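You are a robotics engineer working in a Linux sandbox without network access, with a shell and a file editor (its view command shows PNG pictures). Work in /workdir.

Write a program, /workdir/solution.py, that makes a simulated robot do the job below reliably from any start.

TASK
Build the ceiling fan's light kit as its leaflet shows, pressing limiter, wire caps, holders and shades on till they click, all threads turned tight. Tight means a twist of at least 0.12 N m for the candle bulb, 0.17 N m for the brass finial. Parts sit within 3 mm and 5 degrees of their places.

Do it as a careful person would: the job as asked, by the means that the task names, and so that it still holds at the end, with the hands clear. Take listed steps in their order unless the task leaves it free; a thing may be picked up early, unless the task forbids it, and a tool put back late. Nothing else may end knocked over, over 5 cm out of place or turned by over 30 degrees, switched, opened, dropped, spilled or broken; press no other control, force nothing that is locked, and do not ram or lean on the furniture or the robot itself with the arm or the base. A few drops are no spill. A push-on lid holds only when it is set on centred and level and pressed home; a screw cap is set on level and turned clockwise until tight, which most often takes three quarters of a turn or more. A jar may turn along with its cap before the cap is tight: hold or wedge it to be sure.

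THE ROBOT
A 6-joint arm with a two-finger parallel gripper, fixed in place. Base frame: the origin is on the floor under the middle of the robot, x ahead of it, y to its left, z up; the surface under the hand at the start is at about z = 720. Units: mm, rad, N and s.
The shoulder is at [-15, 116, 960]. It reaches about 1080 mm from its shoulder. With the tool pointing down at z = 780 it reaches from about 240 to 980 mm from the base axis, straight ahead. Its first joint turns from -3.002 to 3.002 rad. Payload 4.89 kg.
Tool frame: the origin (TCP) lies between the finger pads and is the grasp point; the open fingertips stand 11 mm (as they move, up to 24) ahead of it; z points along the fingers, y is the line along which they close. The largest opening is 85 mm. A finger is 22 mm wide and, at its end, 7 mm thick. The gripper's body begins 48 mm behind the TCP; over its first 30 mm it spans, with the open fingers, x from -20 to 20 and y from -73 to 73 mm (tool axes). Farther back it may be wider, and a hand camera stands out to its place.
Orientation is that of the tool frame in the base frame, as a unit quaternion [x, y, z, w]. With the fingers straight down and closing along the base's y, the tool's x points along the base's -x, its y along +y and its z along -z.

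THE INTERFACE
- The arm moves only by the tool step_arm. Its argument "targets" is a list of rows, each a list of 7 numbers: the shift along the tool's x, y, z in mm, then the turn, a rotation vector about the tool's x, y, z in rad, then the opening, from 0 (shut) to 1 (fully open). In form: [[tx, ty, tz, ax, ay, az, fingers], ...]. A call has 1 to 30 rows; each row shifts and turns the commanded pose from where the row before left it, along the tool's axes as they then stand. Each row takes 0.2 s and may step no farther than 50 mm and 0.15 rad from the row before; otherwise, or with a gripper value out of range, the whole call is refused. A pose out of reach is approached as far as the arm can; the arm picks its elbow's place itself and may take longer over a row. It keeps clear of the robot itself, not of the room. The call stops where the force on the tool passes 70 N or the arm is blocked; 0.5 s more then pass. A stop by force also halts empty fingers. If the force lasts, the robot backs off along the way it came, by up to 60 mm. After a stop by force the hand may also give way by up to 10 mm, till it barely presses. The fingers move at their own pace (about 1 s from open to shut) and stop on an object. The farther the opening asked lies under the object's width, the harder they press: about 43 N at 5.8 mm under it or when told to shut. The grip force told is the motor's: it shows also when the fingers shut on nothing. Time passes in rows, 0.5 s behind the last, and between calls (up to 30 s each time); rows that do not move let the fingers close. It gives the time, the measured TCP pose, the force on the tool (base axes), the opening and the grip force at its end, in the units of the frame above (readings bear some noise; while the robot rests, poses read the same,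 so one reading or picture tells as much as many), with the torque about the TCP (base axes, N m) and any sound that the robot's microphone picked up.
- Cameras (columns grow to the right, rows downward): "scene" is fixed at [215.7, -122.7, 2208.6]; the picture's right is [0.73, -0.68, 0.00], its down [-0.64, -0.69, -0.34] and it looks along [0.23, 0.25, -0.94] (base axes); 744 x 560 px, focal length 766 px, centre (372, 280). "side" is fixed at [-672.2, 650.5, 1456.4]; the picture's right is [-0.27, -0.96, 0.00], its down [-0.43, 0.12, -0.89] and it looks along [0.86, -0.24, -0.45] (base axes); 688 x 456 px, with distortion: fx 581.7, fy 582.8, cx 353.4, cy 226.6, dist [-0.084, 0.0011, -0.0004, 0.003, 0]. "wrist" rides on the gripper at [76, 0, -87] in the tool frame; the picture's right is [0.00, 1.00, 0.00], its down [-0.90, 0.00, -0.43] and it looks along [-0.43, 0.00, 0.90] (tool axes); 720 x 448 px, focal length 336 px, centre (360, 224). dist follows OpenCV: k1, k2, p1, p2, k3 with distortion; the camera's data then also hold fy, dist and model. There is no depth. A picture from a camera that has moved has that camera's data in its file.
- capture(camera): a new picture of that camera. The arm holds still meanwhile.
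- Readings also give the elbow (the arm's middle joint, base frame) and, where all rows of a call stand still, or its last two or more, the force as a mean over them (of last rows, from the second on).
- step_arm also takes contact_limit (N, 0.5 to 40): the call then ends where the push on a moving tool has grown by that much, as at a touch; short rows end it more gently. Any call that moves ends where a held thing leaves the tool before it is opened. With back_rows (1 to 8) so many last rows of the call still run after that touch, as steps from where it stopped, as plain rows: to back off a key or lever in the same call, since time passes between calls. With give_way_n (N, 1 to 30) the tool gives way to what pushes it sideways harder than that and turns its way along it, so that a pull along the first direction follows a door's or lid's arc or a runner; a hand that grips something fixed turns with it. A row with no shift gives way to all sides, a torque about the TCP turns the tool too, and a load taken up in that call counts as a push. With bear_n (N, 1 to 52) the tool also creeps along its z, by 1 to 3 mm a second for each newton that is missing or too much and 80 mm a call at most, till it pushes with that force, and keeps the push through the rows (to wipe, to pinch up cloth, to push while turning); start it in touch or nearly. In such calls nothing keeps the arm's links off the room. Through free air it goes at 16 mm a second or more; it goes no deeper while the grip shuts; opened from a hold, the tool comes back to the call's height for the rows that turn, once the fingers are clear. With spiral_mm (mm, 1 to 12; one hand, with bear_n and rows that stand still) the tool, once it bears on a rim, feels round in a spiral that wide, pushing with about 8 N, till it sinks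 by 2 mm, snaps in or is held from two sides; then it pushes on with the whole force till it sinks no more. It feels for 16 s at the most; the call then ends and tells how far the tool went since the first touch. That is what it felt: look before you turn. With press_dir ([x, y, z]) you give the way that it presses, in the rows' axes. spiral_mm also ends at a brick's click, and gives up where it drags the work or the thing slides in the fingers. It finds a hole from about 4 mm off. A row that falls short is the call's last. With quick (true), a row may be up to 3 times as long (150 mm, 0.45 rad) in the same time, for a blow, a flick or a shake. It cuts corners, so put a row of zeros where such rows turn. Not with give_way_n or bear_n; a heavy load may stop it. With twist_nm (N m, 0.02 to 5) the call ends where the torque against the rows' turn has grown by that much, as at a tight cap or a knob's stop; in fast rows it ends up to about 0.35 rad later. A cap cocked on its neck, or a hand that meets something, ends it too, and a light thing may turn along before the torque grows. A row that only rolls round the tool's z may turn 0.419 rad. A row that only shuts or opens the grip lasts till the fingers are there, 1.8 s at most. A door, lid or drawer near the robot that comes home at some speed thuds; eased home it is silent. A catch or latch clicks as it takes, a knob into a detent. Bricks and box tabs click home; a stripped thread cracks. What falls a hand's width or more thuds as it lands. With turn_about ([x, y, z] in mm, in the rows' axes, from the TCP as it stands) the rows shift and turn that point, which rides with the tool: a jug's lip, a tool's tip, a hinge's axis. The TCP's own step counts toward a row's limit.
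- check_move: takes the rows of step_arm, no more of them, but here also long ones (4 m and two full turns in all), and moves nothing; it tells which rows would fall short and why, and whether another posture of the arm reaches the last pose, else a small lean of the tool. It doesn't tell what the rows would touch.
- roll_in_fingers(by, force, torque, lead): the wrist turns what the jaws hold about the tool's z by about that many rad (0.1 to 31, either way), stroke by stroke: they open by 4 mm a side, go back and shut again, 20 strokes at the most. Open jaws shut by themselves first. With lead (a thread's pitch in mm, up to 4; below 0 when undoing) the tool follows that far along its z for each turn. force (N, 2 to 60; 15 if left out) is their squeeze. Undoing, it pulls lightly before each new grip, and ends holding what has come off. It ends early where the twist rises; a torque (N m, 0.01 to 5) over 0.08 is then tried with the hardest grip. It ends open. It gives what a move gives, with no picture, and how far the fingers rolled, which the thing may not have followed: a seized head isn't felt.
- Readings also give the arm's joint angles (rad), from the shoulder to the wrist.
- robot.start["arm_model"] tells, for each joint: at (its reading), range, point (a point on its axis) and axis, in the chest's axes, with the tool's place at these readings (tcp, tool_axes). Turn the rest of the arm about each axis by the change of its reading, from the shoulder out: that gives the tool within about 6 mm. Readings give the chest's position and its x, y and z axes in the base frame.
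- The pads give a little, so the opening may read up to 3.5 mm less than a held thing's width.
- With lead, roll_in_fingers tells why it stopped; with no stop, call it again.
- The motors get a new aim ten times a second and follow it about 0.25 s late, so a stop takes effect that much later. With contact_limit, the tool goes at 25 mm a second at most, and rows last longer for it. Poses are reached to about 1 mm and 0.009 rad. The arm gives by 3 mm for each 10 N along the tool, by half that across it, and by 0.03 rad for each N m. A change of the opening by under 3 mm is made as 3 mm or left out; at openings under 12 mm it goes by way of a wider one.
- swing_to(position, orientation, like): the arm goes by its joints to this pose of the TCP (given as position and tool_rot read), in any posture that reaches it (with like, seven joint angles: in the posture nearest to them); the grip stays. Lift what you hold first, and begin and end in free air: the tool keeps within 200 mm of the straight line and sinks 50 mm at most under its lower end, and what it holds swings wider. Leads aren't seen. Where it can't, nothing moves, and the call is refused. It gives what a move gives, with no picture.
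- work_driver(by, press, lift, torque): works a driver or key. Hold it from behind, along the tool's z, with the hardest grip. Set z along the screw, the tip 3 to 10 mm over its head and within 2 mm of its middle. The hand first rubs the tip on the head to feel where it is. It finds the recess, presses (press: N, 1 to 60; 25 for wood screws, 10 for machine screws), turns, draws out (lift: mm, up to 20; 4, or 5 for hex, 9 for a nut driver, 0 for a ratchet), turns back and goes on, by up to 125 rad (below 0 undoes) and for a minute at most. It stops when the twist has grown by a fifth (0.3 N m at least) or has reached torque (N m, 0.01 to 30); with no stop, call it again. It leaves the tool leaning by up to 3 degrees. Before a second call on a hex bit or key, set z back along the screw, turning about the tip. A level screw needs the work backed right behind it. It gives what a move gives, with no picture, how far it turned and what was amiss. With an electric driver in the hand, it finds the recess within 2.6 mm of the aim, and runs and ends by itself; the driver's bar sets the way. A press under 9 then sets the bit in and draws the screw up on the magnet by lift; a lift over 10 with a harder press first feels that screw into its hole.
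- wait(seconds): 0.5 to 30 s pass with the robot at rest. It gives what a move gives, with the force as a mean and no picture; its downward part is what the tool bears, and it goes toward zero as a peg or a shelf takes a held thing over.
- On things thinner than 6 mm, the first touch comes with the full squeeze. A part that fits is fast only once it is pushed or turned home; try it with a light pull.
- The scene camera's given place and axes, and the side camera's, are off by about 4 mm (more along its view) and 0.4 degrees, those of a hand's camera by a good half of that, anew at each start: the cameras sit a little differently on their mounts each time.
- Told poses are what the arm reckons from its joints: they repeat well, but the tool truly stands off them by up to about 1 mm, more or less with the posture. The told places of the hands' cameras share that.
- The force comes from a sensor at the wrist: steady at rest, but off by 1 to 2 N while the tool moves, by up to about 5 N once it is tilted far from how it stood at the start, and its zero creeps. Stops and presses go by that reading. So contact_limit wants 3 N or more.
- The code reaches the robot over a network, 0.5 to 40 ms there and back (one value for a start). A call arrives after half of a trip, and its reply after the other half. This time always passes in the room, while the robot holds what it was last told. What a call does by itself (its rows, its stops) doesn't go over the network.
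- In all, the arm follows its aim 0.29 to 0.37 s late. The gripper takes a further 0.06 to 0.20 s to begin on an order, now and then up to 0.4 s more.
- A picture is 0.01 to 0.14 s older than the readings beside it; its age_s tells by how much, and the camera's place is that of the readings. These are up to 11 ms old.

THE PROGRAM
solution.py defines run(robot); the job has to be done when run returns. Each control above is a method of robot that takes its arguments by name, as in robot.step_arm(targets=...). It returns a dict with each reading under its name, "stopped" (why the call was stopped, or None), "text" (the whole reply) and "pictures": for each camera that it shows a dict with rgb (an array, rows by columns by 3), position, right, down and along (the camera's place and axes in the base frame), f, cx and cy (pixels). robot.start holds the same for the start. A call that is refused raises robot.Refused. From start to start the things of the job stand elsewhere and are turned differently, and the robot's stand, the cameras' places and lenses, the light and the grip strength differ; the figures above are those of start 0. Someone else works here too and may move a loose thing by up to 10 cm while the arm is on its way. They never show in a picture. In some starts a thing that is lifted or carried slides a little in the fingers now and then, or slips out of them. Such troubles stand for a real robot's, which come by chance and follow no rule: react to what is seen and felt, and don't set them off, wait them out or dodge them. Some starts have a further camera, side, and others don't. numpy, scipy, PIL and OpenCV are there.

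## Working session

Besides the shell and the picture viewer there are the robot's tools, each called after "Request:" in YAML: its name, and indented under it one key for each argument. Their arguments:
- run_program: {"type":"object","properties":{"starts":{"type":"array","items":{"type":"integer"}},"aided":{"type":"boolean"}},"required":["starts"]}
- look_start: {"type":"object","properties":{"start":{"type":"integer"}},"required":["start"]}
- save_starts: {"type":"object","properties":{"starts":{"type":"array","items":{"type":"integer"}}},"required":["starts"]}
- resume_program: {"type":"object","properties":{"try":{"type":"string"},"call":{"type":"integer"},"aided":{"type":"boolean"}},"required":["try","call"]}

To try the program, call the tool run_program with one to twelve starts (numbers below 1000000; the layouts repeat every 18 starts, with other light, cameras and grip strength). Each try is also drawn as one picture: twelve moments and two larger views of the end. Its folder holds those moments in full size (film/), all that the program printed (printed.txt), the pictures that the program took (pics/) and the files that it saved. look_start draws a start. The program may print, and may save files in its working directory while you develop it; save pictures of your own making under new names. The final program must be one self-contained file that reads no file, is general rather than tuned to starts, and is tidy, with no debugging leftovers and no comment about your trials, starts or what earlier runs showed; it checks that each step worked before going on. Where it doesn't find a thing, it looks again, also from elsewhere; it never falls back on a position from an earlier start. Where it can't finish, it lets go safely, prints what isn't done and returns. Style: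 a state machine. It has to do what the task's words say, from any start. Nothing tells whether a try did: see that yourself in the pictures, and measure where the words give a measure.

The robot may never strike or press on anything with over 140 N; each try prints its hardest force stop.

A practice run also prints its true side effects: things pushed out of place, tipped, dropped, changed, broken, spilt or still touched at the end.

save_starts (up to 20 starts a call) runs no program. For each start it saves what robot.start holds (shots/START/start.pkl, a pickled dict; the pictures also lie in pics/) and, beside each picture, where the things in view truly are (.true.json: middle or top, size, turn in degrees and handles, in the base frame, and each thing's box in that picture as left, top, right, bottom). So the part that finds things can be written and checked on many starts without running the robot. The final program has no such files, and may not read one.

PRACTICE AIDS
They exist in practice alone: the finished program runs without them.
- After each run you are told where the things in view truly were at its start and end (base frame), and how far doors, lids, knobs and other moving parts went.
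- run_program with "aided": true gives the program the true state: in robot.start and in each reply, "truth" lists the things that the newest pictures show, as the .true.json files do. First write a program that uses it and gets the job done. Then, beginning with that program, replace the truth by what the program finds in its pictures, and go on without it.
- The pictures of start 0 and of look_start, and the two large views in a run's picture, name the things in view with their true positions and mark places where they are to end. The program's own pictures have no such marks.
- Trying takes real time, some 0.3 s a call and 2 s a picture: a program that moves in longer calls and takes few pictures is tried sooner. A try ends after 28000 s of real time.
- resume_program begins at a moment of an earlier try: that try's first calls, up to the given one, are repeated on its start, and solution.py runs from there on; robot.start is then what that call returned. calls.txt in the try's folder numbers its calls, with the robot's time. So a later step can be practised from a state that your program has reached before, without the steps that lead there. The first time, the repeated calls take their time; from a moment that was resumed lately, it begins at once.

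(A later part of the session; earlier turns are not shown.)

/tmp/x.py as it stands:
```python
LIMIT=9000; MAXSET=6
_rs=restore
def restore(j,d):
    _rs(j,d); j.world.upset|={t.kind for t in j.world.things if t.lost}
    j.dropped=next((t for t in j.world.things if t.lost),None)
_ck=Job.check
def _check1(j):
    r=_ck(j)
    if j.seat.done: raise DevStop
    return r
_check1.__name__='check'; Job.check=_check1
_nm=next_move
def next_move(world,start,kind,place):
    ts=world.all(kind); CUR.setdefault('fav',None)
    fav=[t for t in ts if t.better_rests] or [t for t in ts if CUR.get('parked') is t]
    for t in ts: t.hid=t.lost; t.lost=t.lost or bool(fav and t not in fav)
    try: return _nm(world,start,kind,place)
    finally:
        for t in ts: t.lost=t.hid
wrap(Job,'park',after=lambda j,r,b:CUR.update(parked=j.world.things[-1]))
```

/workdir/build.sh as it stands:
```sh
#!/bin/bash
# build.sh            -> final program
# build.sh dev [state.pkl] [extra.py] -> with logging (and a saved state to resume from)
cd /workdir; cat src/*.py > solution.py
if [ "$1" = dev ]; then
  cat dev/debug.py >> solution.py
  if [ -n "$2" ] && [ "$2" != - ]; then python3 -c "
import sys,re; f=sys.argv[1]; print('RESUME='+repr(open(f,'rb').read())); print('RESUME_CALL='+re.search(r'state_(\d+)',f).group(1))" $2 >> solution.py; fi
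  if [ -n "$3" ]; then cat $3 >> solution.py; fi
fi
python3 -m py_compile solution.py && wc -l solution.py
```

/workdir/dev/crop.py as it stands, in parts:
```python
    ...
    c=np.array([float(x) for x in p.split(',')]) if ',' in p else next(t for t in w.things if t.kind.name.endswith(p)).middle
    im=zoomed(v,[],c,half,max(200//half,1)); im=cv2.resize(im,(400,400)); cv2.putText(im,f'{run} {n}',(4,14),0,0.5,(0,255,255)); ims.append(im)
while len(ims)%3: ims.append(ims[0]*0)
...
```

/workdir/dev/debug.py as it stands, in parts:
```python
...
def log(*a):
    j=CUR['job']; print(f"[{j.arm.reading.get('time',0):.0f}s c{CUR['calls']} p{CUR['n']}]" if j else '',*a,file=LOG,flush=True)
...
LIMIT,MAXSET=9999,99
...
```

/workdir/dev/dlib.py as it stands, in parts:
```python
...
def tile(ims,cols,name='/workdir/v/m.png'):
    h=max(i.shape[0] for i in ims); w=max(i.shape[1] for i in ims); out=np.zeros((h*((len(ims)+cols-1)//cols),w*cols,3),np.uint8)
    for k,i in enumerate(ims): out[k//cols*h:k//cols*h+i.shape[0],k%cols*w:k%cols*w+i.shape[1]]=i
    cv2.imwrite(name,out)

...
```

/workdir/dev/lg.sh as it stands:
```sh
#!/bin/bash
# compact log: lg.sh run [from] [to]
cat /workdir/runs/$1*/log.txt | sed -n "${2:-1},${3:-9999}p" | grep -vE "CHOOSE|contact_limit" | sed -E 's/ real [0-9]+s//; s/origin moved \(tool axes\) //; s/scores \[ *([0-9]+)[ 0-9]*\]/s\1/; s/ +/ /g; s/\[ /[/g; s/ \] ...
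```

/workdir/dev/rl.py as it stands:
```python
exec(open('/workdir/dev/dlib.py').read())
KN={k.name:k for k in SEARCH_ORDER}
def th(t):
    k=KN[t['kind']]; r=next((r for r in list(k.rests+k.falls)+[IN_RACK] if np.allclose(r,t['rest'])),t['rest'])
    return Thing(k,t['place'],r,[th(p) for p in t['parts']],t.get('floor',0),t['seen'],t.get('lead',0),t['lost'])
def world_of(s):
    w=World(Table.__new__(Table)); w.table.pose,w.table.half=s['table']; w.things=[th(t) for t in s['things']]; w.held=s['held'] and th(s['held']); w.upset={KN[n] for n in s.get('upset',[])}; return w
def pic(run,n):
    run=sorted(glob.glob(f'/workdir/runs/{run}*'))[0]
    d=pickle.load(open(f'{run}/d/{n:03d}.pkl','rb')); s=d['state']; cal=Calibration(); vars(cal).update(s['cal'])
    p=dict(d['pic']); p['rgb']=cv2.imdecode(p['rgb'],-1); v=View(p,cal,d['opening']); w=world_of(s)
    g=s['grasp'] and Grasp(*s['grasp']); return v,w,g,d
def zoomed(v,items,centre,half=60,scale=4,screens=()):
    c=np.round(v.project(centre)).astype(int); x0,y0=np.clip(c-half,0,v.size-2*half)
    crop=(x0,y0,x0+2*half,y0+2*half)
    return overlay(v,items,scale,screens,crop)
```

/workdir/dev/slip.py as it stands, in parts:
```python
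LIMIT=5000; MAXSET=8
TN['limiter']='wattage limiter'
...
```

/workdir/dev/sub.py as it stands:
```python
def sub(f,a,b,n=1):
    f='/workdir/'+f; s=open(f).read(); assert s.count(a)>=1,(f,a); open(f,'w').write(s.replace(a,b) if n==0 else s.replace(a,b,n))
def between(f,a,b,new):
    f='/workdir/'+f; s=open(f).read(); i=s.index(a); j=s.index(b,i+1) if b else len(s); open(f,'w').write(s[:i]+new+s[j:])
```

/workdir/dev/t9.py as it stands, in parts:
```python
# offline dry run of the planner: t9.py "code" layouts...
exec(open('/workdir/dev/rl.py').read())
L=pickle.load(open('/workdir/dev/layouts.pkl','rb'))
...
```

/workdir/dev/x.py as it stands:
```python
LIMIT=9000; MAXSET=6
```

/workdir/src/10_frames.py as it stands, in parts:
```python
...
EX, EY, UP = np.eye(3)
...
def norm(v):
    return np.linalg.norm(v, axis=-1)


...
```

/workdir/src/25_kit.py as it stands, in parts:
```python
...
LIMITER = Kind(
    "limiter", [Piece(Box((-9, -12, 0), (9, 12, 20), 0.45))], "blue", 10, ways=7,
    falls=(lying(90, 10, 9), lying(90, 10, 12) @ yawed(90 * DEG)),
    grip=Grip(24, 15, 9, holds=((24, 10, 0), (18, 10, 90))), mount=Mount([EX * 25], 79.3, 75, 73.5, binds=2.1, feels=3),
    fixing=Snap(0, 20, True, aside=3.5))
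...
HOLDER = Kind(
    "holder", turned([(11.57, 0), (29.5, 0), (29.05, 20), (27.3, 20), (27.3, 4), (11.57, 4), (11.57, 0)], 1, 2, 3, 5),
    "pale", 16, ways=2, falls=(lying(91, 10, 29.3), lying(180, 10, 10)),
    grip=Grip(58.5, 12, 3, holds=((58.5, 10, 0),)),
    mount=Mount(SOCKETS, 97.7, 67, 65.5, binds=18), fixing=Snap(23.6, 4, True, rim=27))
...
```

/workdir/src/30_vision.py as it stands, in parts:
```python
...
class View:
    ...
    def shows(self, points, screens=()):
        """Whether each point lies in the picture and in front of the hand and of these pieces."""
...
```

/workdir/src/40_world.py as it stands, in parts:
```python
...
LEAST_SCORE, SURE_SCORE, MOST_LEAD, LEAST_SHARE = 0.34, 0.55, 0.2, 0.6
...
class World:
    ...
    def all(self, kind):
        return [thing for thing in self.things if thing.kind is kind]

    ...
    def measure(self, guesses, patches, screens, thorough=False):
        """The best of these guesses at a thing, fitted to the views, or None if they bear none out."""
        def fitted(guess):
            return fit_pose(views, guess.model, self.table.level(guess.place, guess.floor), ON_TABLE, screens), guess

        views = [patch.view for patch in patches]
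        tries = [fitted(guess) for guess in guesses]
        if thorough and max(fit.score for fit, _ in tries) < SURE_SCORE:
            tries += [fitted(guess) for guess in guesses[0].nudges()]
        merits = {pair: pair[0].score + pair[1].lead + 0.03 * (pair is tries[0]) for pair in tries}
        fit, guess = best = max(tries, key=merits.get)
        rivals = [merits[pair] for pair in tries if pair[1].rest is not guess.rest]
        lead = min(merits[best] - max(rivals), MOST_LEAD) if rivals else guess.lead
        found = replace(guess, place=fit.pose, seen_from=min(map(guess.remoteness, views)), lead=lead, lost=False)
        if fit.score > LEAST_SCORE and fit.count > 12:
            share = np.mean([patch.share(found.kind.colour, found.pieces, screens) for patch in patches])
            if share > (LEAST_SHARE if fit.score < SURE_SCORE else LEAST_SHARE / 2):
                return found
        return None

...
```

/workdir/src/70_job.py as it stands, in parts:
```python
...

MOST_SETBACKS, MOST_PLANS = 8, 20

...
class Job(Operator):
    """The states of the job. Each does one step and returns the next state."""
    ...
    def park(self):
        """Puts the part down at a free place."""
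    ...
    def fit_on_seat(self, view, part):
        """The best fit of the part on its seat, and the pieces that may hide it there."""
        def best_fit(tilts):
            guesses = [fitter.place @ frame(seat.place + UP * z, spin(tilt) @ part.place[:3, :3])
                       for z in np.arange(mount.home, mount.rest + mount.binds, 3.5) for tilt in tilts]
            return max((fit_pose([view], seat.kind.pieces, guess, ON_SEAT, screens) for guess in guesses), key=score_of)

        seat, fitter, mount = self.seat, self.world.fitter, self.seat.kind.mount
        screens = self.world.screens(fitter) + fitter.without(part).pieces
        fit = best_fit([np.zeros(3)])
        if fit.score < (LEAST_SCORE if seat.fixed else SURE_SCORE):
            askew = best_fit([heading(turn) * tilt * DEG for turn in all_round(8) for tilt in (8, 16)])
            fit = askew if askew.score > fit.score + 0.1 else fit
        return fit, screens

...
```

```bash
cd /workdir && cat > /tmp/e.py <<'E'
exec(open('dev/sub.py').read())
f='src/70_job.py'
sub(f,'''        fit = best_fit([np.zeros(3)])
        if fit.score < (LEAST_SCORE if seat.fixed else SURE_SCORE):
''','''        fit, may_hang = best_fit([np.zeros(3)]), seat.kind is HOLDER and not seat.fixed
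        if may_hang or fit.score < (LEAST_SCORE if seat.fixed else SURE_SCORE):
''')
sub(f,'fit.score + 0.1 else fit','fit.score + (0 if may_hang else 0.1) else fit')
sub(f,'MOST_SETBACKS, MOST_PLANS = 8, 20','MOST_SETBACKS, MOST_PLANS = 8, 25')
f='src/40_world.py'
sub(f,'        if fit.score > LEAST_SCORE and fit.count > 12:\n','        if fit.score > LEAST_SCORE - 0.05 * (fit.count > 500) and fit.count > 12:\n')
E
python3 /tmp/e.py; cat dev/up.py dev/one.py > /tmp/x.py; ./build.sh dev runs/049_start46/state_279.pkl /tmp/x.py
```

```text
2362 solution.py
```

Request:
resume_program:
  try: "049_start46"
  call: 279
  aided: false

```text
start 46: the program ran to its end; ended at 767 s after 121 calls; force stops 0; side effects: none; picture: runs/053_start46/film.png
truly, at the start (base frame, mm): fan light fitter middle [603.0, 123.0, 791.0], turned -131.0 degrees; hub cover middle [938.0, 25.0, 747.0], turned -48.0 degrees; shade holder middle [646.0, -52.0, 730.0], turned -131.0 degrees; candle bulb middle [922.0, -170.0, 738.0], turned -91.0 degrees; glass shade middle [242.0, 492.0, 768.0], turned -133.0 degrees; shade holder middle [704.0, -121.0, 730.0], turned -38.0 degrees; candle bulb middle [819.0, 175.0, 738.0], turned -171.0 degrees; glass shade middle [576.0, 391.0, 768.0], turned -142.0 degrees; shade holder middle [1000.0, -280.0, 730.0], turned -54.0 degrees; candle bulb middle [852.0, -279.0, 738.0], turned 44.0 degrees; glass shade middle [439.0, 221.0, 768.0], turned -50.0 degrees; shade holder middle [782.0, 71.0, 730.0], turned -90.0 degrees; candle bulb middle [776.0, -202.0, 738.0], turned -90.0 degrees; glass shade middle [318.0, 359.0, 768.0], turned -21.0 degrees; wire cap middle [334.0, 198.0, 727.0], turned -4.0 degrees; wire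 cap middle [665.0, 303.0, 727.0], turned 86.0 degrees
truly, at the end (base frame, mm): fan light fitter middle [603.0, 122.0, 791.0], turned -131.0 degrees; hub cover middle [603.0, 122.0, 821.0], turned -49.0 degrees; shade holder middle [646.0, -52.0, 730.0], turned -131.0 degrees; candle bulb middle [922.0, -170.0, 738.0], turned -91.0 degrees; glass shade middle [242.0, 492.0, 768.0], turned -133.0 degrees; shade holder middle [704.0, -121.0, 730.0], turned -38.0 degrees; candle bulb middle [819.0, 175.0, 738.0], turned -171.0 degrees; glass shade middle [576.0, 391.0, 768.0], turned -142.0 degrees; shade holder middle [1000.0, -280.0, 730.0], turned -54.0 degrees; candle bulb middle [852.0, -279.0, 738.0], turned 44.0 degrees; glass shade middle [479.0, 555.0, 768.0], turned -19.0 degrees; shade holder middle [782.0, 71.0, 730.0], turned -90.0 degrees; candle bulb middle [776.0, -202.0, 738.0], turned -90.0 degrees; glass shade middle [318.0, 359.0, 768.0], turned -21.0 degrees; wire cap middle [602.0, 150.0, 807.0], turned 57.0 degrees; wire cap middle [630.0, 125.0, 807.0], turned -48.0 degrees
dev stop
```

```bash
cd /workdir && W=150 dev/lg.sh 053_start46 | grep -vE "FETCH|CARRY"
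```

```text
c279 p0 SEARCH finial
c284 p1 other finial moved [447.4 58.3 733.] [452.2 123.7 732.2] 
c284 p1 plan shade [440.3 220.6 769.] aside tilt 0 w 6 lean 24
c287 p2 saw shade [-0.6 0.3 -0.9 0.1 0 -5.8] score 0.74 n336 
c291 p3 saw shade [-0.2 -0.6 -0.1 -0.1 -0.1 1.8] score 0.71 n380 
c294 p3 feel short -0.4 F [0.1, 0.5, 0.0]
c297 p3 PARK finial
c300 p3 in hand: [-0.2 0.5 0.5 -0.4 0.3 0.6] still 0.63 slid 0.63 365 
c304 p4 feel short 1.5 F [-1.4, -0.1, -0.1]
c307 p4 plan finial [451.5 125.3 732.3] handy tilt 114 w 34 lean 16
c310 p5 saw finial [0 -0.1 -0.1 0 0. 1.7] score 0.64 n82 
c314 p6 saw finial [0.1 -0.2 0.4 0.2 -0.1 -1.1] score 0.62 n150 
c317 p6 feel short 0.2 F [-1.8, 0.6, -0.2]
c320 p6 PARK finial
c323 p6 in hand: [-0.2 -0.4 -0.1 0.4 -0.1 -0.2] still 0.61 slid 0.62 174 
c327 p7 feel short 1.9 F [-1.6, 0.6, -0.1]
c330 p7 plan finial [401. 218.3 732.1] handy tilt 114 w 24 lean 24
c332 p8 saw finial [0.1 0. 0 0. 0 -0.8] score 0.63 n84 
c336 p9 saw finial [-0.3 0.5 -0.1 0 0. 0.6] score 0.69 n138 
c339 p9 feel short 0.4 F [0.6, 0.0, 0.2]
c342 p9 PARK finial
c344 p9 in hand: [0.2 0.1 0.1 -0.1 0.1 0.1] still 0.63 slid 0.62 127 
c348 p10 feel short 2.4 F [-0.8, 0.5, 0.2]
c351 p10 plan finial [401.2 218.5 733.] seat tilt 90 w 24 lean 44
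c354 p11 saw finial [0.5 0.4 0.1 0 0. 0.2] score 0.62 n74 
c358 p12 saw finial [-0.3 0 -0.1 -0.1 0.1 -0.2] score 0.69 n137 
c361 p12 feel short 0.2 F [1.0, -0.6, 0.7]
c368 p12 in hand: [-0.2 0.1 -0.1 -0.1 -0.1 0] still 0.65 slid 0.65 123 
c368 p13 saw fitter [0 -0.1 0.3 0 0. 0.2] score 0.61 n650 
c370 p13 INSERT finial
c371 p13 in hand: [0. 0 0 0. 0 0] still 0.65 slid 0.65 123 
c371 p14 saw fitter [-0.1 0.2 -0.2 0. 0 0] score 0.60 n773 
c374 p14 feel short 6.7 F [-5.1, 0.6, -0.4]
c377 p14 SCREW finial
c380 p15 saw fitter [0.7 -0.2 -0.6 0. -0.3 0] score 0.67 n946 
c380 p15 part off home [0.8 -0.2 9.6] tilt 0.6 4 0.65 127 
c383 p16 saw fitter [0.8 0. 0.1 0.1 -0.3 -0.1] score 0.66 n822 
c386 p16 feel short 0.1 F [-1.3, 0.7, -0.1]
c387 p16 roll_in_fingers {'by': 12.566370614359172, 'force': 15, 'torque': 0.08, 'lead': 1.25} [603.0, 122.3, 885.1] F [-0.7, -0.1, -0.5] o 37.7 finge
c388 p16 roll_in_fingers {'by': 12.566370614359172, 'force': 15, 'torque': 0.08, 'lead': 1.25} [603.6, 122.1, 883.4] F [-0.1, 0.8, 0.5] o 37.7 fingers
c389 p16 roll_in_fingers {'by': 12.566370614359172, 'force': 15, 'torque': 0.08, 'lead': 1.25} [603.3, 121.9, 881.5] F [-1.1, 0.5, 0.3] o 37.7 fingers
c392 p16 {'bear_n': 15} [603.3, 121.9, 881.5] F [-3.9, 0.7, 14.3] o 24.0 
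c395 p16 twists [0.01, 0.07, 0.09, 0.35, 0.39, 0.32] True
c398 p16 CHECK finial
c400 p17 saw fitter [-1.2 -0.2 0.3 0 0.5 0.] score 0.57 n907 
c400 p17 part off home [-0.4 -0.8 1.] tilt 1.2 4 0.6 127 
c400 p17 END real 577
```

```bash
cd /workdir && python3 - <<'E'
s=open('dev/slip.py').read()
s=s.replace("            n=0\n","            n=0\n            def check_move(s,**kw): return real.check_move(**kw)\n")
s=s.replace("LIMIT=5000; MAXSET=8","LIMIT=9000; MAXSET=99")
s+='''
def _skip(j):
    log('GIVE UP (skipping)',j.seat.kind.name)
    if j.world.held: j.goal='aside'; j.park()
    j.seat.done=True; j.seat.setbacks=0; return j.choose
_skip.__name__='give_up'; Job.give_up=_skip
'''
open('dev/slip.py','w').write(s)
E
(echo "DROPS=KEEP=(LIMITER,CAP,COVER,FINIAL); CHANCE=0.6; PER_SEAT=1"; cat dev/slip.py) > /tmp/x.py; ./build.sh dev - /tmp/x.py
```

```text
2384 solution.py
```

Request:
run_program:
  starts: [1,2,3,4,5,6,7,8]
  aided: false

```text
start 1: the program ran to its end; ended at 1059 s after 589 calls; force stops 0; side effects: none; picture: runs/054_start1/film.png
truly, at the start (base frame, mm): fan light fitter middle [602.0, 127.0, 791.0], turned -43.0 degrees; hub cover middle [861.0, -58.0, 747.0], turned -45.0 degrees; shade holder middle [619.0, -102.0, 730.0], turned -61.0 degrees; candle bulb middle [775.0, -23.0, 736.0], turned -122.0 degrees; glass shade middle [410.0, 512.0, 768.0], turned 180.0 degrees; shade holder middle [943.0, -165.0, 730.0], turned 133.0 degrees; candle bulb middle [889.0, 43.0, 738.0], turned -145.0 degrees; glass shade middle [481.0, 314.0, 768.0], turned 47.0 degrees; shade holder middle [727.0, -202.0, 730.0], turned -20.0 degrees; candle bulb middle [822.0, 111.0, 738.0], turned 56.0 degrees; glass shade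 middle [371.0, 170.0, 768.0], turned -45.0 degrees; shade holder middle [986.0, -260.0, 730.0], turned 129.0 degrees; candle bulb middle [970.0, 79.0, 738.0], turned 140.0 degrees; glass shade middle [239.0, 334.0, 768.0], turned -149.0 degrees; wire cap middle [745.0, 73.0, 727.0], turned 3.0 degrees; wire cap middle [734.0, 181.0, 727.0], turned 34.0 degrees
truly, at the end (base frame, mm): fan light fitter middle [603.0, 127.0, 791.0], turned -43.0 degrees; hub cover middle [604.0, 127.0, 821.0], turned -29.0 degrees; shade holder middle [619.0, -102.0, 730.0], turned -61.0 degrees; candle bulb middle [775.0, -23.0, 736.0], turned -122.0 degrees; glass shade middle [410.0, 512.0, 768.0], turned 180.0 degrees; shade holder middle [943.0, -165.0, 730.0], turned 133.0 degrees; candle bulb middle [889.0, 43.0, 738.0], turned -145.0 degrees; glass shade middle [481.0, 314.0, 768.0], turned 47.0 degrees; shade holder middle [727.0, -202.0, 730.0], turned -20.0 degrees; candle bulb middle [822.0, 111.0, 738.0], turned 56.0 degrees; glass shade middle [371.0, 170.0, 768.0], turned -45.0 degrees; shade holder middle [986.0, -260.0, 730.0], turned 129.0 degrees; candle bulb middle [970.0, 79.0, 738.0], turned 140.0 degrees; glass shade middle [239.0, 334.0, 768.0], turned -149.0 degrees; wattage limiter middle [622.0, 110.0, 805.0], turned -43.0 degrees; brass finial middle [603.0, 127.0, 865.0], turned -86.0 degrees
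limiter: the part slipped out of the fingers
limiter: it did not click
limiter: it did not click
limiter: it did not click
limiter: it did not click
limiter: it did not click
limiter: it did not click
limiter: it did not click
limiter: it did not click
wire cap: the part slipped out of the fingers
wire cap: the part slipped out of the fingers
cover: the part slipped out of the fingers
finial: the part slipped out of the fingers
The light kit is built.

start 2: the program ran to its end; ended at 942 s after 513 calls; force stops 0; side effects: none; picture: runs/054_start2/film.png
truly, at the start (base frame, mm): fan light fitter middle [549.0, 156.0, 791.0], turned -44.0 degrees; hub cover middle [828.0, -27.0, 747.0], turned -49.0 degrees; shade holder middle [787.0, 117.0, 730.0], turned 44.0 degrees; candle bulb middle [542.0, -47.0, 738.0], turned 152.0 degrees; glass shade middle [246.0, 549.0, 768.0], turned -161.0 degrees; shade holder middle [950.0, 32.0, 730.0], turned -12.0 degrees; candle bulb middle [739.0, 48.0, 738.0], turned -40.0 degrees; glass shade middle [431.0, 386.0, 768.0], turned 92.0 degrees; shade holder middle [713.0, -171.0, 730.0], turned -51.0 degrees; candle bulb middle [877.0, -167.0, 738.0], turned 94.0 degrees; glass shade middle [361.0, 226.0, 768.0], turned -55.0 degrees; shade holder middle [804.0, -261.0, 730.0], turned -158.0 degrees; candle bulb middle [617.0, -130.0, 738.0], turned -165.0 degrees; glass shade middle [225.0, 339.0, 768.0], turned -53.0 degrees; wire cap middle [439.0, 32.0, 727.0], turned -60.0 degrees; wire cap middle [412.0, 111.0, 727.0], turned 173.0 degrees
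truly, at the end (base frame, mm): fan light fitter middle [549.0, 156.0, 791.0], turned -44.0 degrees; hub cover middle [761.0, 39.0, 761.0], turned -55.0 degrees; shade holder middle [787.0, 117.0, 730.0], turned 44.0 degrees; candle bulb middle [542.0, -47.0, 738.0], turned 152.0 degrees; glass shade middle [246.0, 549.0, 768.0], turned -161.0 degrees; shade holder middle [950.0, 32.0, 730.0], turned -12.0 degrees; candle bulb middle [724.0, 62.0, 736.0], turned -145.0 degrees; glass shade middle [431.0, 386.0, 768.0], turned 92.0 degrees; shade holder middle [713.0, -171.0, 730.0], turned -51.0 degrees; candle bulb middle [877.0, -167.0, 738.0], turned 94.0 degrees; glass shade middle [361.0, 226.0, 768.0], turned -55.0 degrees; shade holder middle [804.0, -261.0, 730.0], turned -158.0 degrees; candle bulb middle [617.0, -130.0, 738.0], turned -165.0 degrees; glass shade middle [225.0, 339.0, 768.0], turned -53.0 degrees; wire cap middle [547.0, 183.0, 807.0], turned 65.0 degrees; wire cap middle [521.0, 156.0, 807.0], turned 84.0 degrees
limiter: the part slipped out of the fingers
wire cap: the part slipped out of the fingers
cover: the part slipped out of the fingers
cover: it is not to be seen
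cover: it is not to be seen
finial: the part slipped out of the fingers
The light kit is built.

start 3: the program ran to its end; ended at 886 s after 490 calls; force stops 0; side effects: lk wire cap1 on the floor; picture: runs/054_start3/film.png
truly, at the start (base frame, mm): fan light fitter middle [523.0, 241.0, 791.0], turned -45.0 degrees; hub cover middle [876.0, 252.0, 747.0], turned 152.0 degrees; shade holder middle [549.0, 56.0, 730.0], turned -51.0 degrees; candle bulb middle [666.0, 332.0, 738.0], turned -159.0 degrees; glass shade middle [380.0, 609.0, 768.0], turned -58.0 degrees; shade holder middle [601.0, -15.0, 730.0], turned -44.0 degrees; candle bulb middle [735.0, 252.0, 738.0], turned -127.0 degrees; glass shade middle [502.0, 463.0, 768.0], turned -44.0 degrees; shade holder middle [706.0, -120.0, 730.0], turned 111.0 degrees; candle bulb middle [774.0, -182.0, 738.0], turned -131.0 degrees; glass shade middle [370.0, 396.0, 768.0], turned -44.0 degrees; shade holder middle [806.0, 110.0, 730.0], turned -19.0 degrees; candle bulb middle [852.0, -106.0, 738.0], turned 96.0 degrees; glass shade middle [189.0, 543.0, 768.0], turned 119.0 degrees; wire cap middle [285.0, 283.0, 727.0], turned 31.0 degrees; wire cap middle [465.0, 112.0, 727.0], turned 121.0 degrees
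truly, at the end (base frame, mm): fan light fitter middle [523.0, 241.0, 791.0], turned -45.0 degrees; hub cover middle [523.0, 241.0, 821.0], turned 158.0 degrees; shade holder middle [549.0, 56.0, 730.0], turned -51.0 degrees; candle bulb middle [666.0, 332.0, 738.0], turned -159.0 degrees; glass shade middle [380.0, 609.0, 768.0], turned -58.0 degrees; shade holder middle [601.0, -15.0, 730.0], turned -44.0 degrees; candle bulb middle [735.0, 252.0, 738.0], turned -127.0 degrees; glass shade middle [502.0, 463.0, 768.0], turned -44.0 degrees; shade holder middle [706.0, -120.0, 730.0], turned 111.0 degrees; candle bulb middle [774.0, -182.0, 738.0], turned -131.0 degrees; glass shade middle [370.0, 396.0, 768.0], turned -44.0 degrees; shade holder middle [806.0, 110.0, 730.0], turned -19.0 degrees; candle bulb middle [852.0, -106.0, 738.0], turned 96.0 degrees; glass shade middle [189.0, 543.0, 768.0], turned 119.0 degrees; wire cap middle [522.0, 269.0, 807.0], turned 69.0 degrees; wire cap middle [317.0, 70.0, 7.0], turned -42.0 degrees
limiter: the part slipped out of the fingers
wire cap: the part slipped out of the fingers
wire cap: it is not to be seen
wire cap: it is not to be seen
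finial: the part slipped out of the fingers
The light kit is built.

start 4: the program ran to its end; ended at 895 s after 476 calls; force stops 0; side effects: none; picture: runs/054_start4/film.png
truly, at the start (base frame, mm): fan light fitter middle [594.0, 244.0, 791.0], turned 129.0 degrees; hub cover middle [827.0, 94.0, 747.0], turned -92.0 degrees; shade holder middle [404.0, 171.0, 730.0], turned 34.0 degrees; candle bulb middle [729.0, 150.0, 738.0], turned -131.0 degrees; glass shade middle [304.0, 634.0, 768.0], turned 1.0 degrees; shade holder middle [615.0, -78.0, 730.0], turned -45.0 degrees; candle bulb middle [534.0, 44.0, 738.0], turned -30.0 degrees; glass shade middle [347.0, 392.0, 768.0], turned -43.0 degrees; shade holder middle [735.0, -200.0, 730.0], turned 105.0 degrees; candle bulb middle [859.0, -254.0, 738.0], turned -38.0 degrees; glass shade middle [249.0, 298.0, 768.0], turned 50.0 degrees; shade holder middle [933.0, -213.0, 730.0], turned -162.0 degrees; candle bulb middle [645.0, -157.0, 738.0], turned 72.0 degrees; glass shade middle [211.0, 460.0, 768.0], turned 150.0 degrees; wire cap middle [435.0, 318.0, 727.0], turned 125.0 degrees; wire cap middle [342.0, 242.0, 727.0], turned -168.0 degrees
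truly, at the end (base frame, mm): fan light fitter middle [595.0, 244.0, 791.0], turned 129.0 degrees; hub cover middle [707.0, 103.0, 747.0], turned 107.0 degrees; shade holder middle [404.0, 171.0, 730.0], turned 34.0 degrees; candle bulb middle [792.0, 136.0, 736.0], turned 164.0 degrees; glass shade middle [304.0, 634.0, 768.0], turned 1.0 degrees; shade holder middle [615.0, -78.0, 730.0], turned -45.0 degrees; candle bulb middle [534.0, 44.0, 738.0], turned -30.0 degrees; glass shade middle [347.0, 392.0, 768.0], turned -43.0 degrees; shade holder middle [735.0, -200.0, 730.0], turned 105.0 degrees; candle bulb middle [859.0, -254.0, 738.0], turned -38.0 degrees; glass shade middle [249.0, 298.0, 768.0], turned 50.0 degrees; shade holder middle [933.0, -213.0, 730.0], turned -162.0 degrees; candle bulb middle [645.0, -157.0, 738.0], turned 72.0 degrees; glass shade middle [211.0, 460.0, 768.0], turned 150.0 degrees; wire cap middle [622.0, 240.0, 807.0], turned 85.0 degrees; wire cap middle [592.0, 217.0, 807.0], turned 69.0 degrees
wire cap: the part slipped out of the fingers
wire cap: the part slipped out of the fingers
cover: the part slipped out of the fingers
cover: it is not to be seen
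cover: it is not to be seen
finial: the part slipped out of the fingers
The light kit is built.

start 5: the program ran to its end; ended at 1072 s after 588 calls; force stops 0; side effects: none; picture: runs/054_start5/film.png
truly, at the start (base frame, mm): fan light fitter middle [548.0, 281.0, 791.0], turned 57.0 degrees; hub cover middle [809.0, 106.0, 747.0], turned -51.0 degrees; shade holder middle [378.0, 155.0, 730.0], turned -54.0 degrees; candle bulb middle [410.0, 72.0, 738.0], turned -133.0 degrees; glass shade middle [205.0, 598.0, 768.0], turned -128.0 degrees; shade holder middle [528.0, 10.0, 730.0], turned -72.0 degrees; candle bulb middle [732.0, 201.0, 738.0], turned 42.0 degrees; glass shade middle [363.0, 536.0, 768.0], turned 113.0 degrees; shade holder middle [597.0, -73.0, 730.0], turned 114.0 degrees; candle bulb middle [687.0, -142.0, 738.0], turned 63.0 degrees; glass shade middle [300.0, 322.0, 768.0], turned -42.0 degrees; shade holder middle [871.0, -48.0, 730.0], turned -129.0 degrees; candle bulb middle [754.0, -215.0, 738.0], turned -174.0 degrees; glass shade middle [179.0, 415.0, 768.0], turned -111.0 degrees; wire cap middle [415.0, 451.0, 727.0], turned 131.0 degrees; wire cap middle [438.0, 402.0, 727.0], turned -71.0 degrees
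truly, at the end (base frame, mm): fan light fitter middle [548.0, 281.0, 791.0], turned 57.0 degrees; hub cover middle [548.0, 281.0, 821.0], turned -24.0 degrees; shade holder middle [378.0, 155.0, 730.0], turned -54.0 degrees; candle bulb middle [410.0, 72.0, 738.0], turned -133.0 degrees; glass shade middle [205.0, 598.0, 768.0], turned -128.0 degrees; shade holder middle [528.0, 10.0, 730.0], turned -72.0 degrees; candle bulb middle [737.0, 196.0, 736.0], turned -35.0 degrees; glass shade middle [363.0, 536.0, 768.0], turned 113.0 degrees; shade holder middle [597.0, -73.0, 730.0], turned 114.0 degrees; candle bulb middle [687.0, -142.0, 738.0], turned 63.0 degrees; glass shade middle [300.0, 322.0, 768.0], turned -42.0 degrees; shade holder middle [871.0, -48.0, 730.0], turned -129.0 degrees; candle bulb middle [754.0, -215.0, 738.0], turned -174.0 degrees; glass shade middle [179.0, 415.0, 768.0], turned -111.0 degrees; wire cap middle [521.0, 275.0, 807.0], turned -45.0 degrees; wire cap middle [553.0, 254.0, 807.0], turned -67.0 degrees
limiter: the part slipped out of the fingers
limiter: the fingers did not close on the limiter
limiter: the fingers did not close on the limiter
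limiter: it did not click
limiter: it did not click
limiter: it did not click
limiter: it did not click
limiter: it did not click
limiter: it did not click
wire cap: the part slipped out of the fingers
wire cap: the part slipped out of the fingers
cover: the part slipped out of the fingers
finial: the part slipped out of the fingers
The light kit is built.

start 6: the program ran to its end; ended at 1259 s after 687 calls; force stops 0; side effects: none; picture: runs/054_start6/film.png
truly, at the start (base frame, mm): fan light fitter middle [588.0, 208.0, 791.0], turned -48.0 degrees; hub cover middle [885.0, 99.0, 747.0], turned -139.0 degrees; shade holder middle [801.0, 45.0, 730.0], turned 47.0 degrees; candle bulb middle [905.0, -5.0, 738.0], turned 45.0 degrees; glass shade middle [383.0, 520.0, 768.0], turned -53.0 degrees; shade holder middle [607.0, 15.0, 730.0], turned -50.0 degrees; candle bulb middle [811.0, 217.0, 738.0], turned -36.0 degrees; glass shade middle [532.0, 435.0, 768.0], turned 26.0 degrees; shade holder middle [930.0, -119.0, 730.0], turned -156.0 degrees; candle bulb middle [730.0, -93.0, 738.0], turned -29.0 degrees; glass shade middle [366.0, 278.0, 768.0], turned -34.0 degrees; shade holder middle [815.0, -208.0, 730.0], turned 142.0 degrees; candle bulb middle [895.0, -263.0, 738.0], turned 119.0 degrees; glass shade middle [200.0, 409.0, 768.0], turned -44.0 degrees; wire cap middle [698.0, 85.0, 727.0], turned -66.0 degrees; wire cap middle [755.0, 309.0, 727.0], turned 141.0 degrees
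truly, at the end (base frame, mm): fan light fitter middle [588.0, 208.0, 791.0], turned -47.0 degrees; hub cover middle [588.0, 209.0, 821.0], turned -154.0 degrees; shade holder middle [801.0, 45.0, 730.0], turned 47.0 degrees; candle bulb middle [900.0, -2.0, 736.0], turned 131.0 degrees; glass shade middle [383.0, 520.0, 768.0], turned -53.0 degrees; shade holder middle [607.0, 15.0, 730.0], turned -50.0 degrees; candle bulb middle [811.0, 217.0, 738.0], turned -36.0 degrees; glass shade middle [337.0, 723.0, 768.0], turned 66.0 degrees; shade holder middle [930.0, -119.0, 730.0], turned -156.0 degrees; candle bulb middle [730.0, -93.0, 738.0], turned -29.0 degrees; glass shade middle [366.0, 278.0, 768.0], turned -34.0 degrees; shade holder middle [815.0, -208.0, 730.0], turned 142.0 degrees; candle bulb middle [895.0, -263.0, 738.0], turned 119.0 degrees; glass shade middle [200.0, 409.0, 768.0], turned -44.0 degrees; wire cap middle [588.0, 236.0, 807.0], turned 57.0 degrees; wattage limiter middle [605.0, 190.0, 805.0], turned 133.0 degrees
limiter: the part slipped out of the fingers
limiter: it did not click
limiter: it did not click
limiter: it did not click
limiter: it did not click
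limiter: it did not click
limiter: it did not click
limiter: it did not click
limiter: it did not click
wire cap: the part slipped out of the fingers
wire cap: the part slipped out of the fingers
cover: the part slipped out of the fingers
finial: the part slipped out of the fingers
The light kit is built.

start 7: the program ran to its end; ended at 775 s after 390 calls; force stops 0; side effects: none; picture: runs/054_start7/film.png
truly, at the start (base frame, mm): fan light fitter middle [507.0, 310.0, 791.0], turned -46.0 degrees; hub cover middle [792.0, 141.0, 747.0], turned -44.0 degrees; shade holder middle [545.0, 114.0, 730.0], turned 140.0 degrees; candle bulb middle [649.0, 437.0, 738.0], turned 44.0 degrees; glass shade middle [226.0, 633.0, 768.0], turned 72.0 degrees; shade holder middle [637.0, 27.0, 730.0], turned 75.0 degrees; candle bulb middle [725.0, 293.0, 738.0], turned 122.0 degrees; glass shade middle [398.0, 483.0, 768.0], turned 40.0 degrees; shade holder middle [866.0, 286.0, 730.0], turned 17.0 degrees; candle bulb middle [820.0, 44.0, 738.0], turned -131.0 degrees; glass shade middle [295.0, 391.0, 768.0], turned 41.0 degrees; shade holder middle [834.0, -55.0, 730.0], turned 55.0 degrees; candle bulb middle [927.0, 111.0, 738.0], turned 76.0 degrees; glass shade middle [165.0, 491.0, 768.0], turned -134.0 degrees; wire cap middle [668.0, 365.0, 727.0], turned 42.0 degrees; wire cap middle [495.0, 545.0, 727.0], turned 123.0 degrees
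truly, at the end (base frame, mm): fan light fitter middle [506.0, 310.0, 791.0], turned -47.0 degrees; hub cover middle [506.0, 310.0, 821.0], turned -27.0 degrees; shade holder middle [545.0, 114.0, 730.0], turned 140.0 degrees; candle bulb middle [649.0, 437.0, 738.0], turned 44.0 degrees; glass shade middle [226.0, 633.0, 768.0], turned 72.0 degrees; shade holder middle [637.0, 27.0, 730.0], turned 75.0 degrees; candle bulb middle [725.0, 293.0, 738.0], turned 122.0 degrees; glass shade middle [398.0, 483.0, 768.0], turned 40.0 degrees; shade holder middle [866.0, 286.0, 730.0], turned 17.0 degrees; candle bulb middle [820.0, 44.0, 738.0], turned -131.0 degrees; glass shade middle [295.0, 391.0, 768.0], turned 41.0 degrees; shade holder middle [834.0, -55.0, 730.0], turned 55.0 degrees; candle bulb middle [927.0, 111.0, 738.0], turned 76.0 degrees; glass shade middle [165.0, 491.0, 768.0], turned -134.0 degrees; wire cap middle [478.0, 312.0, 807.0], turned -26.0 degrees; wire cap middle [506.0, 338.0, 807.0], turned 169.0 degrees
wire cap: the part slipped out of the fingers
wire cap: the part slipped out of the fingers
cover: the part slipped out of the fingers
finial: the part slipped out of the fingers
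finial: the part slipped out of the fingers
The light kit is built.

start 8: the program ran to its end; ended at 785 s after 421 calls; force stops 0; side effects: none; picture: runs/054_start8/film.png
truly, at the start (base frame, mm): fan light fitter middle [590.0, 289.0, 791.0], turned -12.0 degrees; hub cover middle [826.0, 190.0, 747.0], turned -23.0 degrees; shade holder middle [442.0, 157.0, 730.0], turned -15.0 degrees; candle bulb middle [656.0, -22.0, 738.0], turned -53.0 degrees; glass shade middle [281.0, 617.0, 768.0], turned 155.0 degrees; shade holder middle [565.0, 38.0, 730.0], turned 169.0 degrees; candle bulb middle [708.0, 104.0, 738.0], turned -37.0 degrees; glass shade middle [405.0, 459.0, 768.0], turned 79.0 degrees; shade holder middle [704.0, -107.0, 730.0], turned -92.0 degrees; candle bulb middle [920.0, -110.0, 738.0], turned -47.0 degrees; glass shade middle [288.0, 331.0, 768.0], turned -40.0 degrees; shade holder middle [760.0, -190.0, 730.0], turned -11.0 degrees; candle bulb middle [848.0, -61.0, 738.0], turned -136.0 degrees; glass shade middle [151.0, 502.0, 768.0], turned 66.0 degrees; wire cap middle [619.0, -82.0, 727.0], turned 32.0 degrees; wire cap middle [730.0, 150.0, 727.0], turned 73.0 degrees
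truly, at the end (base frame, mm): fan light fitter middle [589.0, 290.0, 791.0], turned -12.0 degrees; hub cover middle [589.0, 289.0, 821.0], turned -3.0 degrees; shade holder middle [442.0, 157.0, 730.0], turned -15.0 degrees; candle bulb middle [898.0, 69.0, 736.0], turned 35.0 degrees; glass shade middle [281.0, 617.0, 768.0], turned 155.0 degrees; shade holder middle [565.0, 38.0, 730.0], turned 169.0 degrees; candle bulb middle [708.0, 104.0, 738.0], turned -37.0 degrees; glass shade middle [405.0, 459.0, 768.0], turned 79.0 degrees; shade holder middle [704.0, -107.0, 730.0], turned -92.0 degrees; candle bulb middle [920.0, -110.0, 738.0], turned -47.0 degrees; glass shade middle [288.0, 331.0, 768.0], turned -40.0 degrees; shade holder middle [760.0, -190.0, 730.0], turned -11.0 degrees; candle bulb middle [848.0, -61.0, 738.0], turned -136.0 degrees; glass shade middle [151.0, 502.0, 768.0], turned 66.0 degrees; wire cap middle [566.0, 275.0, 807.0], turned -161.0 degrees; wire cap middle [574.0, 312.0, 807.0], turned 64.0 degrees
limiter: the part slipped out of the fingers
wire cap: the part slipped out of the fingers
wire cap: the part slipped out of the fingers
cover: the part slipped out of the fingers
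finial: the part slipped out of the fingers
The light kit is built.
```

```bash
cd /workdir; for s in 1 2 3 5 6 8; do echo == $s; W=150 dev/lg.sh 054_start$s | sed -n '/DROP limiter/,/plan wire/p' | grep -E "DROP|plan|!!|bear|part off|feel" | head -14; done; for s in 2 4; do grep -A3 "DROP cover" runs/054_start$s/log.txt | cut -c1-170;  grep -A8 "cover: the part sl" runs/054_start$s/log.txt | cut -c1-130; done
```

```text
== 1
c111 p34 DROP limiter foot [716.4 -90.3 158.1] from seat 222
c113 p34 !! limiter: the part slipped out of the fingers
c119 p36 plan limiter [682.5 -133.4 730.5] seat tilt 0 w 24 lean 0
c129 p38 feel short 0.2 F [-0.6, 0.2, 0.5]
c142 p40 feel short 6.3 F [0.5, 0.6, 0.2]
c143 p40 {'bear_n': 24} [620.3, 111.2, 828.0] F [-4.4, 0.0, 22.8] o 24.1 
c144 p40 {'bear_n': 32} [620.3, 111.1, 827.9] F [-8.5, 0.3, 32.1] o 24.1 
c145 p40 {'bear_n': 39} [620.4, 111.1, 827.8] F [-8.9, 0.8, 37.5] o 24.1 
c146 p40 {'bear_n': 45} [620.4, 111.1, 827.7] F [-10.4, 1.0, 42.7] o 24.1 
c147 p40 {'bear_n': 50} [620.8, 110.7, 824.9] F [-11.6, -0.4, 47.3] o 24.1 
c153 p41 part off home [0. 0.1 -0.1] tilt 1.6 2 0.71 54 
c159 p42 feel short 5.6 F [-0.4, 0.1, 0.7]
c160 p42 {'bear_n': 24} [623.5, 107.7, 838.7] F [-6.4, 0.3, 24.1] o 0.0 
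c161 p42 {'bear_n': 32} [623.6, 107.7, 838.7] F [-8.0, 0.2, 31.1] o 0.0 
== 2
c61 p18 DROP limiter foot [628.7 17.4 48.8] from seat 136
c63 p18 !! limiter: the part slipped out of the fingers
c66 p19 plan limiter [595.6 38.7 730.] handy tilt 90 w 18 lean 16
c76 p21 feel short 0.7 F [-0.1, 0.1, 0.5]
c86 p22 feel short 2.2 F [-1.1, -0.4, 0.4]
c89 p22 plan limiter [428. 573.9 730.] handy tilt 90 w 24 lean 34
c99 p24 feel short 0.9 F [-1.1, 0.4, 1.2]
c109 p25 feel short 1.4 F [-1.7, -1.9, 1.6]
c112 p25 plan limiter [428. 573.9 731.] seat tilt 0 w 24 lean 0
c122 p27 feel short -0.1 F [-0.4, 0.3, 0.9]
c135 p29 feel short 7.6 F [-0.5, 0.1, 1.2]
c136 p29 {'bear_n': 24} [567.5, 138.4, 829.1] F [-5.1, -0.5, 23.1] o 24.0 
c137 p29 {'bear_n': 32} [567.2, 138.6, 828.4] F [-7.6, -0.1, 30.6] o 24.0 heard: snap
c145 p30 part off home [0. 0.1 -0.1] tilt 0.6 2 0.66 43 
== 3
c62 p19 DROP limiter foot [889.8 61.3 16.8] from seat 385
c64 p19 !! limiter: the part slipped out of the fingers
c67 p20 plan limiter [887.7 61.6 730.6] seat tilt 0 w 24 lean 0
c76 p22 feel short 0.4 F [-0.2, 0.1, 0.5]
c90 p24 feel short 7.4 F [-0.3, 0.1, 0.3]
c91 p24 {'bear_n': 24} [540.3, 222.4, 828.5] F [-4.9, -1.3, 22.3] o 24.0 heard: snap
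c99 p25 part off home [0 0.1 0.4] tilt 1.0 2 0.76 43 
c99 p25 plan wire cap [463.5 111.1 727.5] handy tilt 96 w 22 lean 14
== 5
c60 p17 DROP limiter foot [629.5 243.3 162.] from seat 90
c64 p17 !! limiter: the part slipped out of the fingers
c68 p18 plan limiter [693. 218.9 729.7] handy tilt 90 w 18 lean 8
c78 p20 feel short -0.6 F [-0.1, -0.4, 1.0]
c80 p20 !! limiter: the fingers did not close on the limiter
c82 p20 plan limiter [694.1 219. 729.7] handy tilt 90 w 18 lean 8
c92 p22 feel short 0.2 F [-0.6, 0.5, 0.6]
c94 p22 !! limiter: the fingers did not close on the limiter
c96 p22 plan limiter [693.6 220.2 729.7] handy tilt 90 w 18 lean 16
c106 p24 feel short 0.4 F [-0.1, 0.3, 0.9]
c116 p25 feel short 1.8 F [0.0, 0.5, 2.8]
c119 p25 plan limiter [851.4 305.7 729.7] handy tilt 90 w 24 lean 58
c129 p27 feel short 0.6 F [-0.2, -0.9, 1.3]
c139 p28 feel short 2.6 F [-0.5, -0.1, 0.7]
== 6
c64 p19 DROP limiter foot [977.1 -3.3 92.2] from seat 419
c66 p19 !! limiter: the part slipped out of the fingers
c69 p20 plan limiter [949.1 11.4 730.1] handy tilt 90 w 18 lean 0
c78 p22 feel short -0.1 F [0.0, -0.2, 0.0]
c87 p23 feel short 1.5 F [0.4, -0.3, 1.8]
c90 p23 plan limiter [766. 133.1 730.1] handy tilt 90 w 24 lean 42
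c93 p24 plan limiter [765. 134. 731.1] seat tilt 0 w 24 lean 0
c96 p25 plan limiter [765.9 133.7 730.1] handy tilt 90 w 24 lean 42
c106 p27 feel short 0.9 F [-1.5, 0.3, 1.6]
c115 p28 feel short 2.4 F [0.2, 1.3, 4.0]
c118 p28 plan limiter [766. 133.1 731.1] seat tilt 0 w 24 lean 0
c128 p30 feel short 0.2 F [-0.1, 0.0, 0.0]
c141 p32 feel short 6.4 F [-0.2, -0.5, 0.1]
c142 p32 {'bear_n': 24} [605.7, 190.3, 828.0] F [-4.1, -1.7, 23.6] o 24.0 
== 8
c62 p19 DROP limiter foot [770.2 56.2 17.3] from seat 277
c64 p19 !! limiter: the part slipped out of the fingers
c67 p20 plan limiter [769.9 53.6 730.9] seat tilt 0 w 24 lean 0
c76 p22 feel short 0.4 F [0.0, 0.2, 0.0]
c91 p24 feel short 7.3 F [0.7, -0.2, 0.1]
c92 p24 {'bear_n': 24} [613.9, 284.1, 829.5] F [-0.9, -1.5, 21.8] o 24.1 
c93 p24 {'bear_n': 32} [613.6, 283.9, 828.5] F [-5.9, -4.1, 31.8] o 24.1 heard: snap
c101 p25 part off home [0 0. 0.2] tilt 0.7 2 0.81 38 
c101 p25 plan wire cap [616.5 -82.6 727.9] seat tilt 96 w 14 lean 36
[460s c291 p52]    DROP cover foot [767.8  33.8 168.4] from seat 251
[460s c293 p52]    step_arm {} [548.4, 155.3, 951.9] F [-0.3, 0.0, 0.1] o 0.0 heard: thud
[466s c293 p52]    residual [-0.1 -0.2 -0.  -0.1  0.1  0.2] goal [548.3 155.1 951.9] [0.04, 0.12, 1.95, 2.07, 1.57, -1.56] time: 465.9 | position: [548.4, 155.3, 951.9] |
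[466s c293 p52] !! cover: the part slipped out of the fingers
[466s c293 p52] !! cover: the part slipped out of the fingers
[466s c293 p52] RECOVER cover real 352s
[466s c293 p52] CHOOSE cover real 352s
[466s c293 p52] SEARCH cover real 352s
[470s c296 p53]    other bulb moved [739.   47.6 738.5] [720.1  64.2 738.2] score 0.24 n31
[477s c299 p54]    other bulb LOST [720.1  64.2 738.2] [720.1  64.2 738.2] score 0.30 n46
[488s c304 p55]    other bulb moved [720.1  64.2 738.2] [720.1  66.3 738.3] score 0.30 n46
[517s c315 p57]    other bulb LOST [720.1  66.3 738.3] [720.1  66.3 738.3] score 0.30 n46
[517s c315 p57]    NEW bulb [742.2   4.2 738.2]
[406s c258 p49]    DROP cover foot [635.1 228.3 166.5] from seat 44
[412s c260 p49]    residual [-0.5  0.1 -0.4  0.2 -0.2  0.3] goal [593.8 244.3 951.9] [0.2, 0.29, 1.74, 2.03, 1.57, -1.28] time: 412.2 | position: [594.3, 244.2, 952.3] | 
[412s c260 p49] !! cover: the part slipped out of the fingers
[412s c260 p49] RECOVER cover real 310s
[412s c260 p49] !! cover: the part slipped out of the fingers
[412s c260 p49] RECOVER cover real 310s
[412s c260 p49] CHOOSE cover real 310s
[412s c260 p49] SEARCH cover real 310s
[545s c342 p73] !! cover: it is not to be seen
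[545s c342 p73] RECOVER cover real 405s
[545s c342 p73] CHOOSE cover real 405s
[545s c342 p73] SEARCH cover real 405s
[580s c366 p81]    other leaflet moved [739.2 428.8 849.2] [734.1 424.8 852.3] score 0.91 n223
```

```bash
cd /workdir && cat > /tmp/t.py <<'E'
exec(open('/workdir/dev/rl.py').read())
ims=[]
for run,c,ns in (('054_start2',(761,39,750),range(53,70)),('054_start4',(707,103,747),range(50,73))):
    c=np.array(c,float); L=[]
    for n in ns:
        v,w,g,d=pic(run,n)
        if v.shows(c[None]+np.array([[50,0,0],[-50,0,0],[0,50,0],[0,-50,0]])).all(): L.append((norm(v.eye-c),n,v))
    for _,n,v in sorted(L,key=lambda x:x[0])[:3]:
        im=cv2.resize(zoomed(v,[],c,70,3),(400,400)); cv2.putText(im,f'{run} {n}',(4,14),0,0.5,(0,255,255)); ims.append(im)
for run,n in (('054_start1',38),('054_start6',30),('054_start2',27)):
    v,w,g,d=pic(run,n); c=w.all(LIMITER)[0].middle
    im=cv2.resize(zoomed(v,[],c,50,4),(400,400)); cv2.putText(im,f'{run} {n}',(4,14),0,0.5,(0,255,255)); ims.append(im)
tile(ims,3)
E
python3 /tmp/t.py
```

```text
(no output)
```

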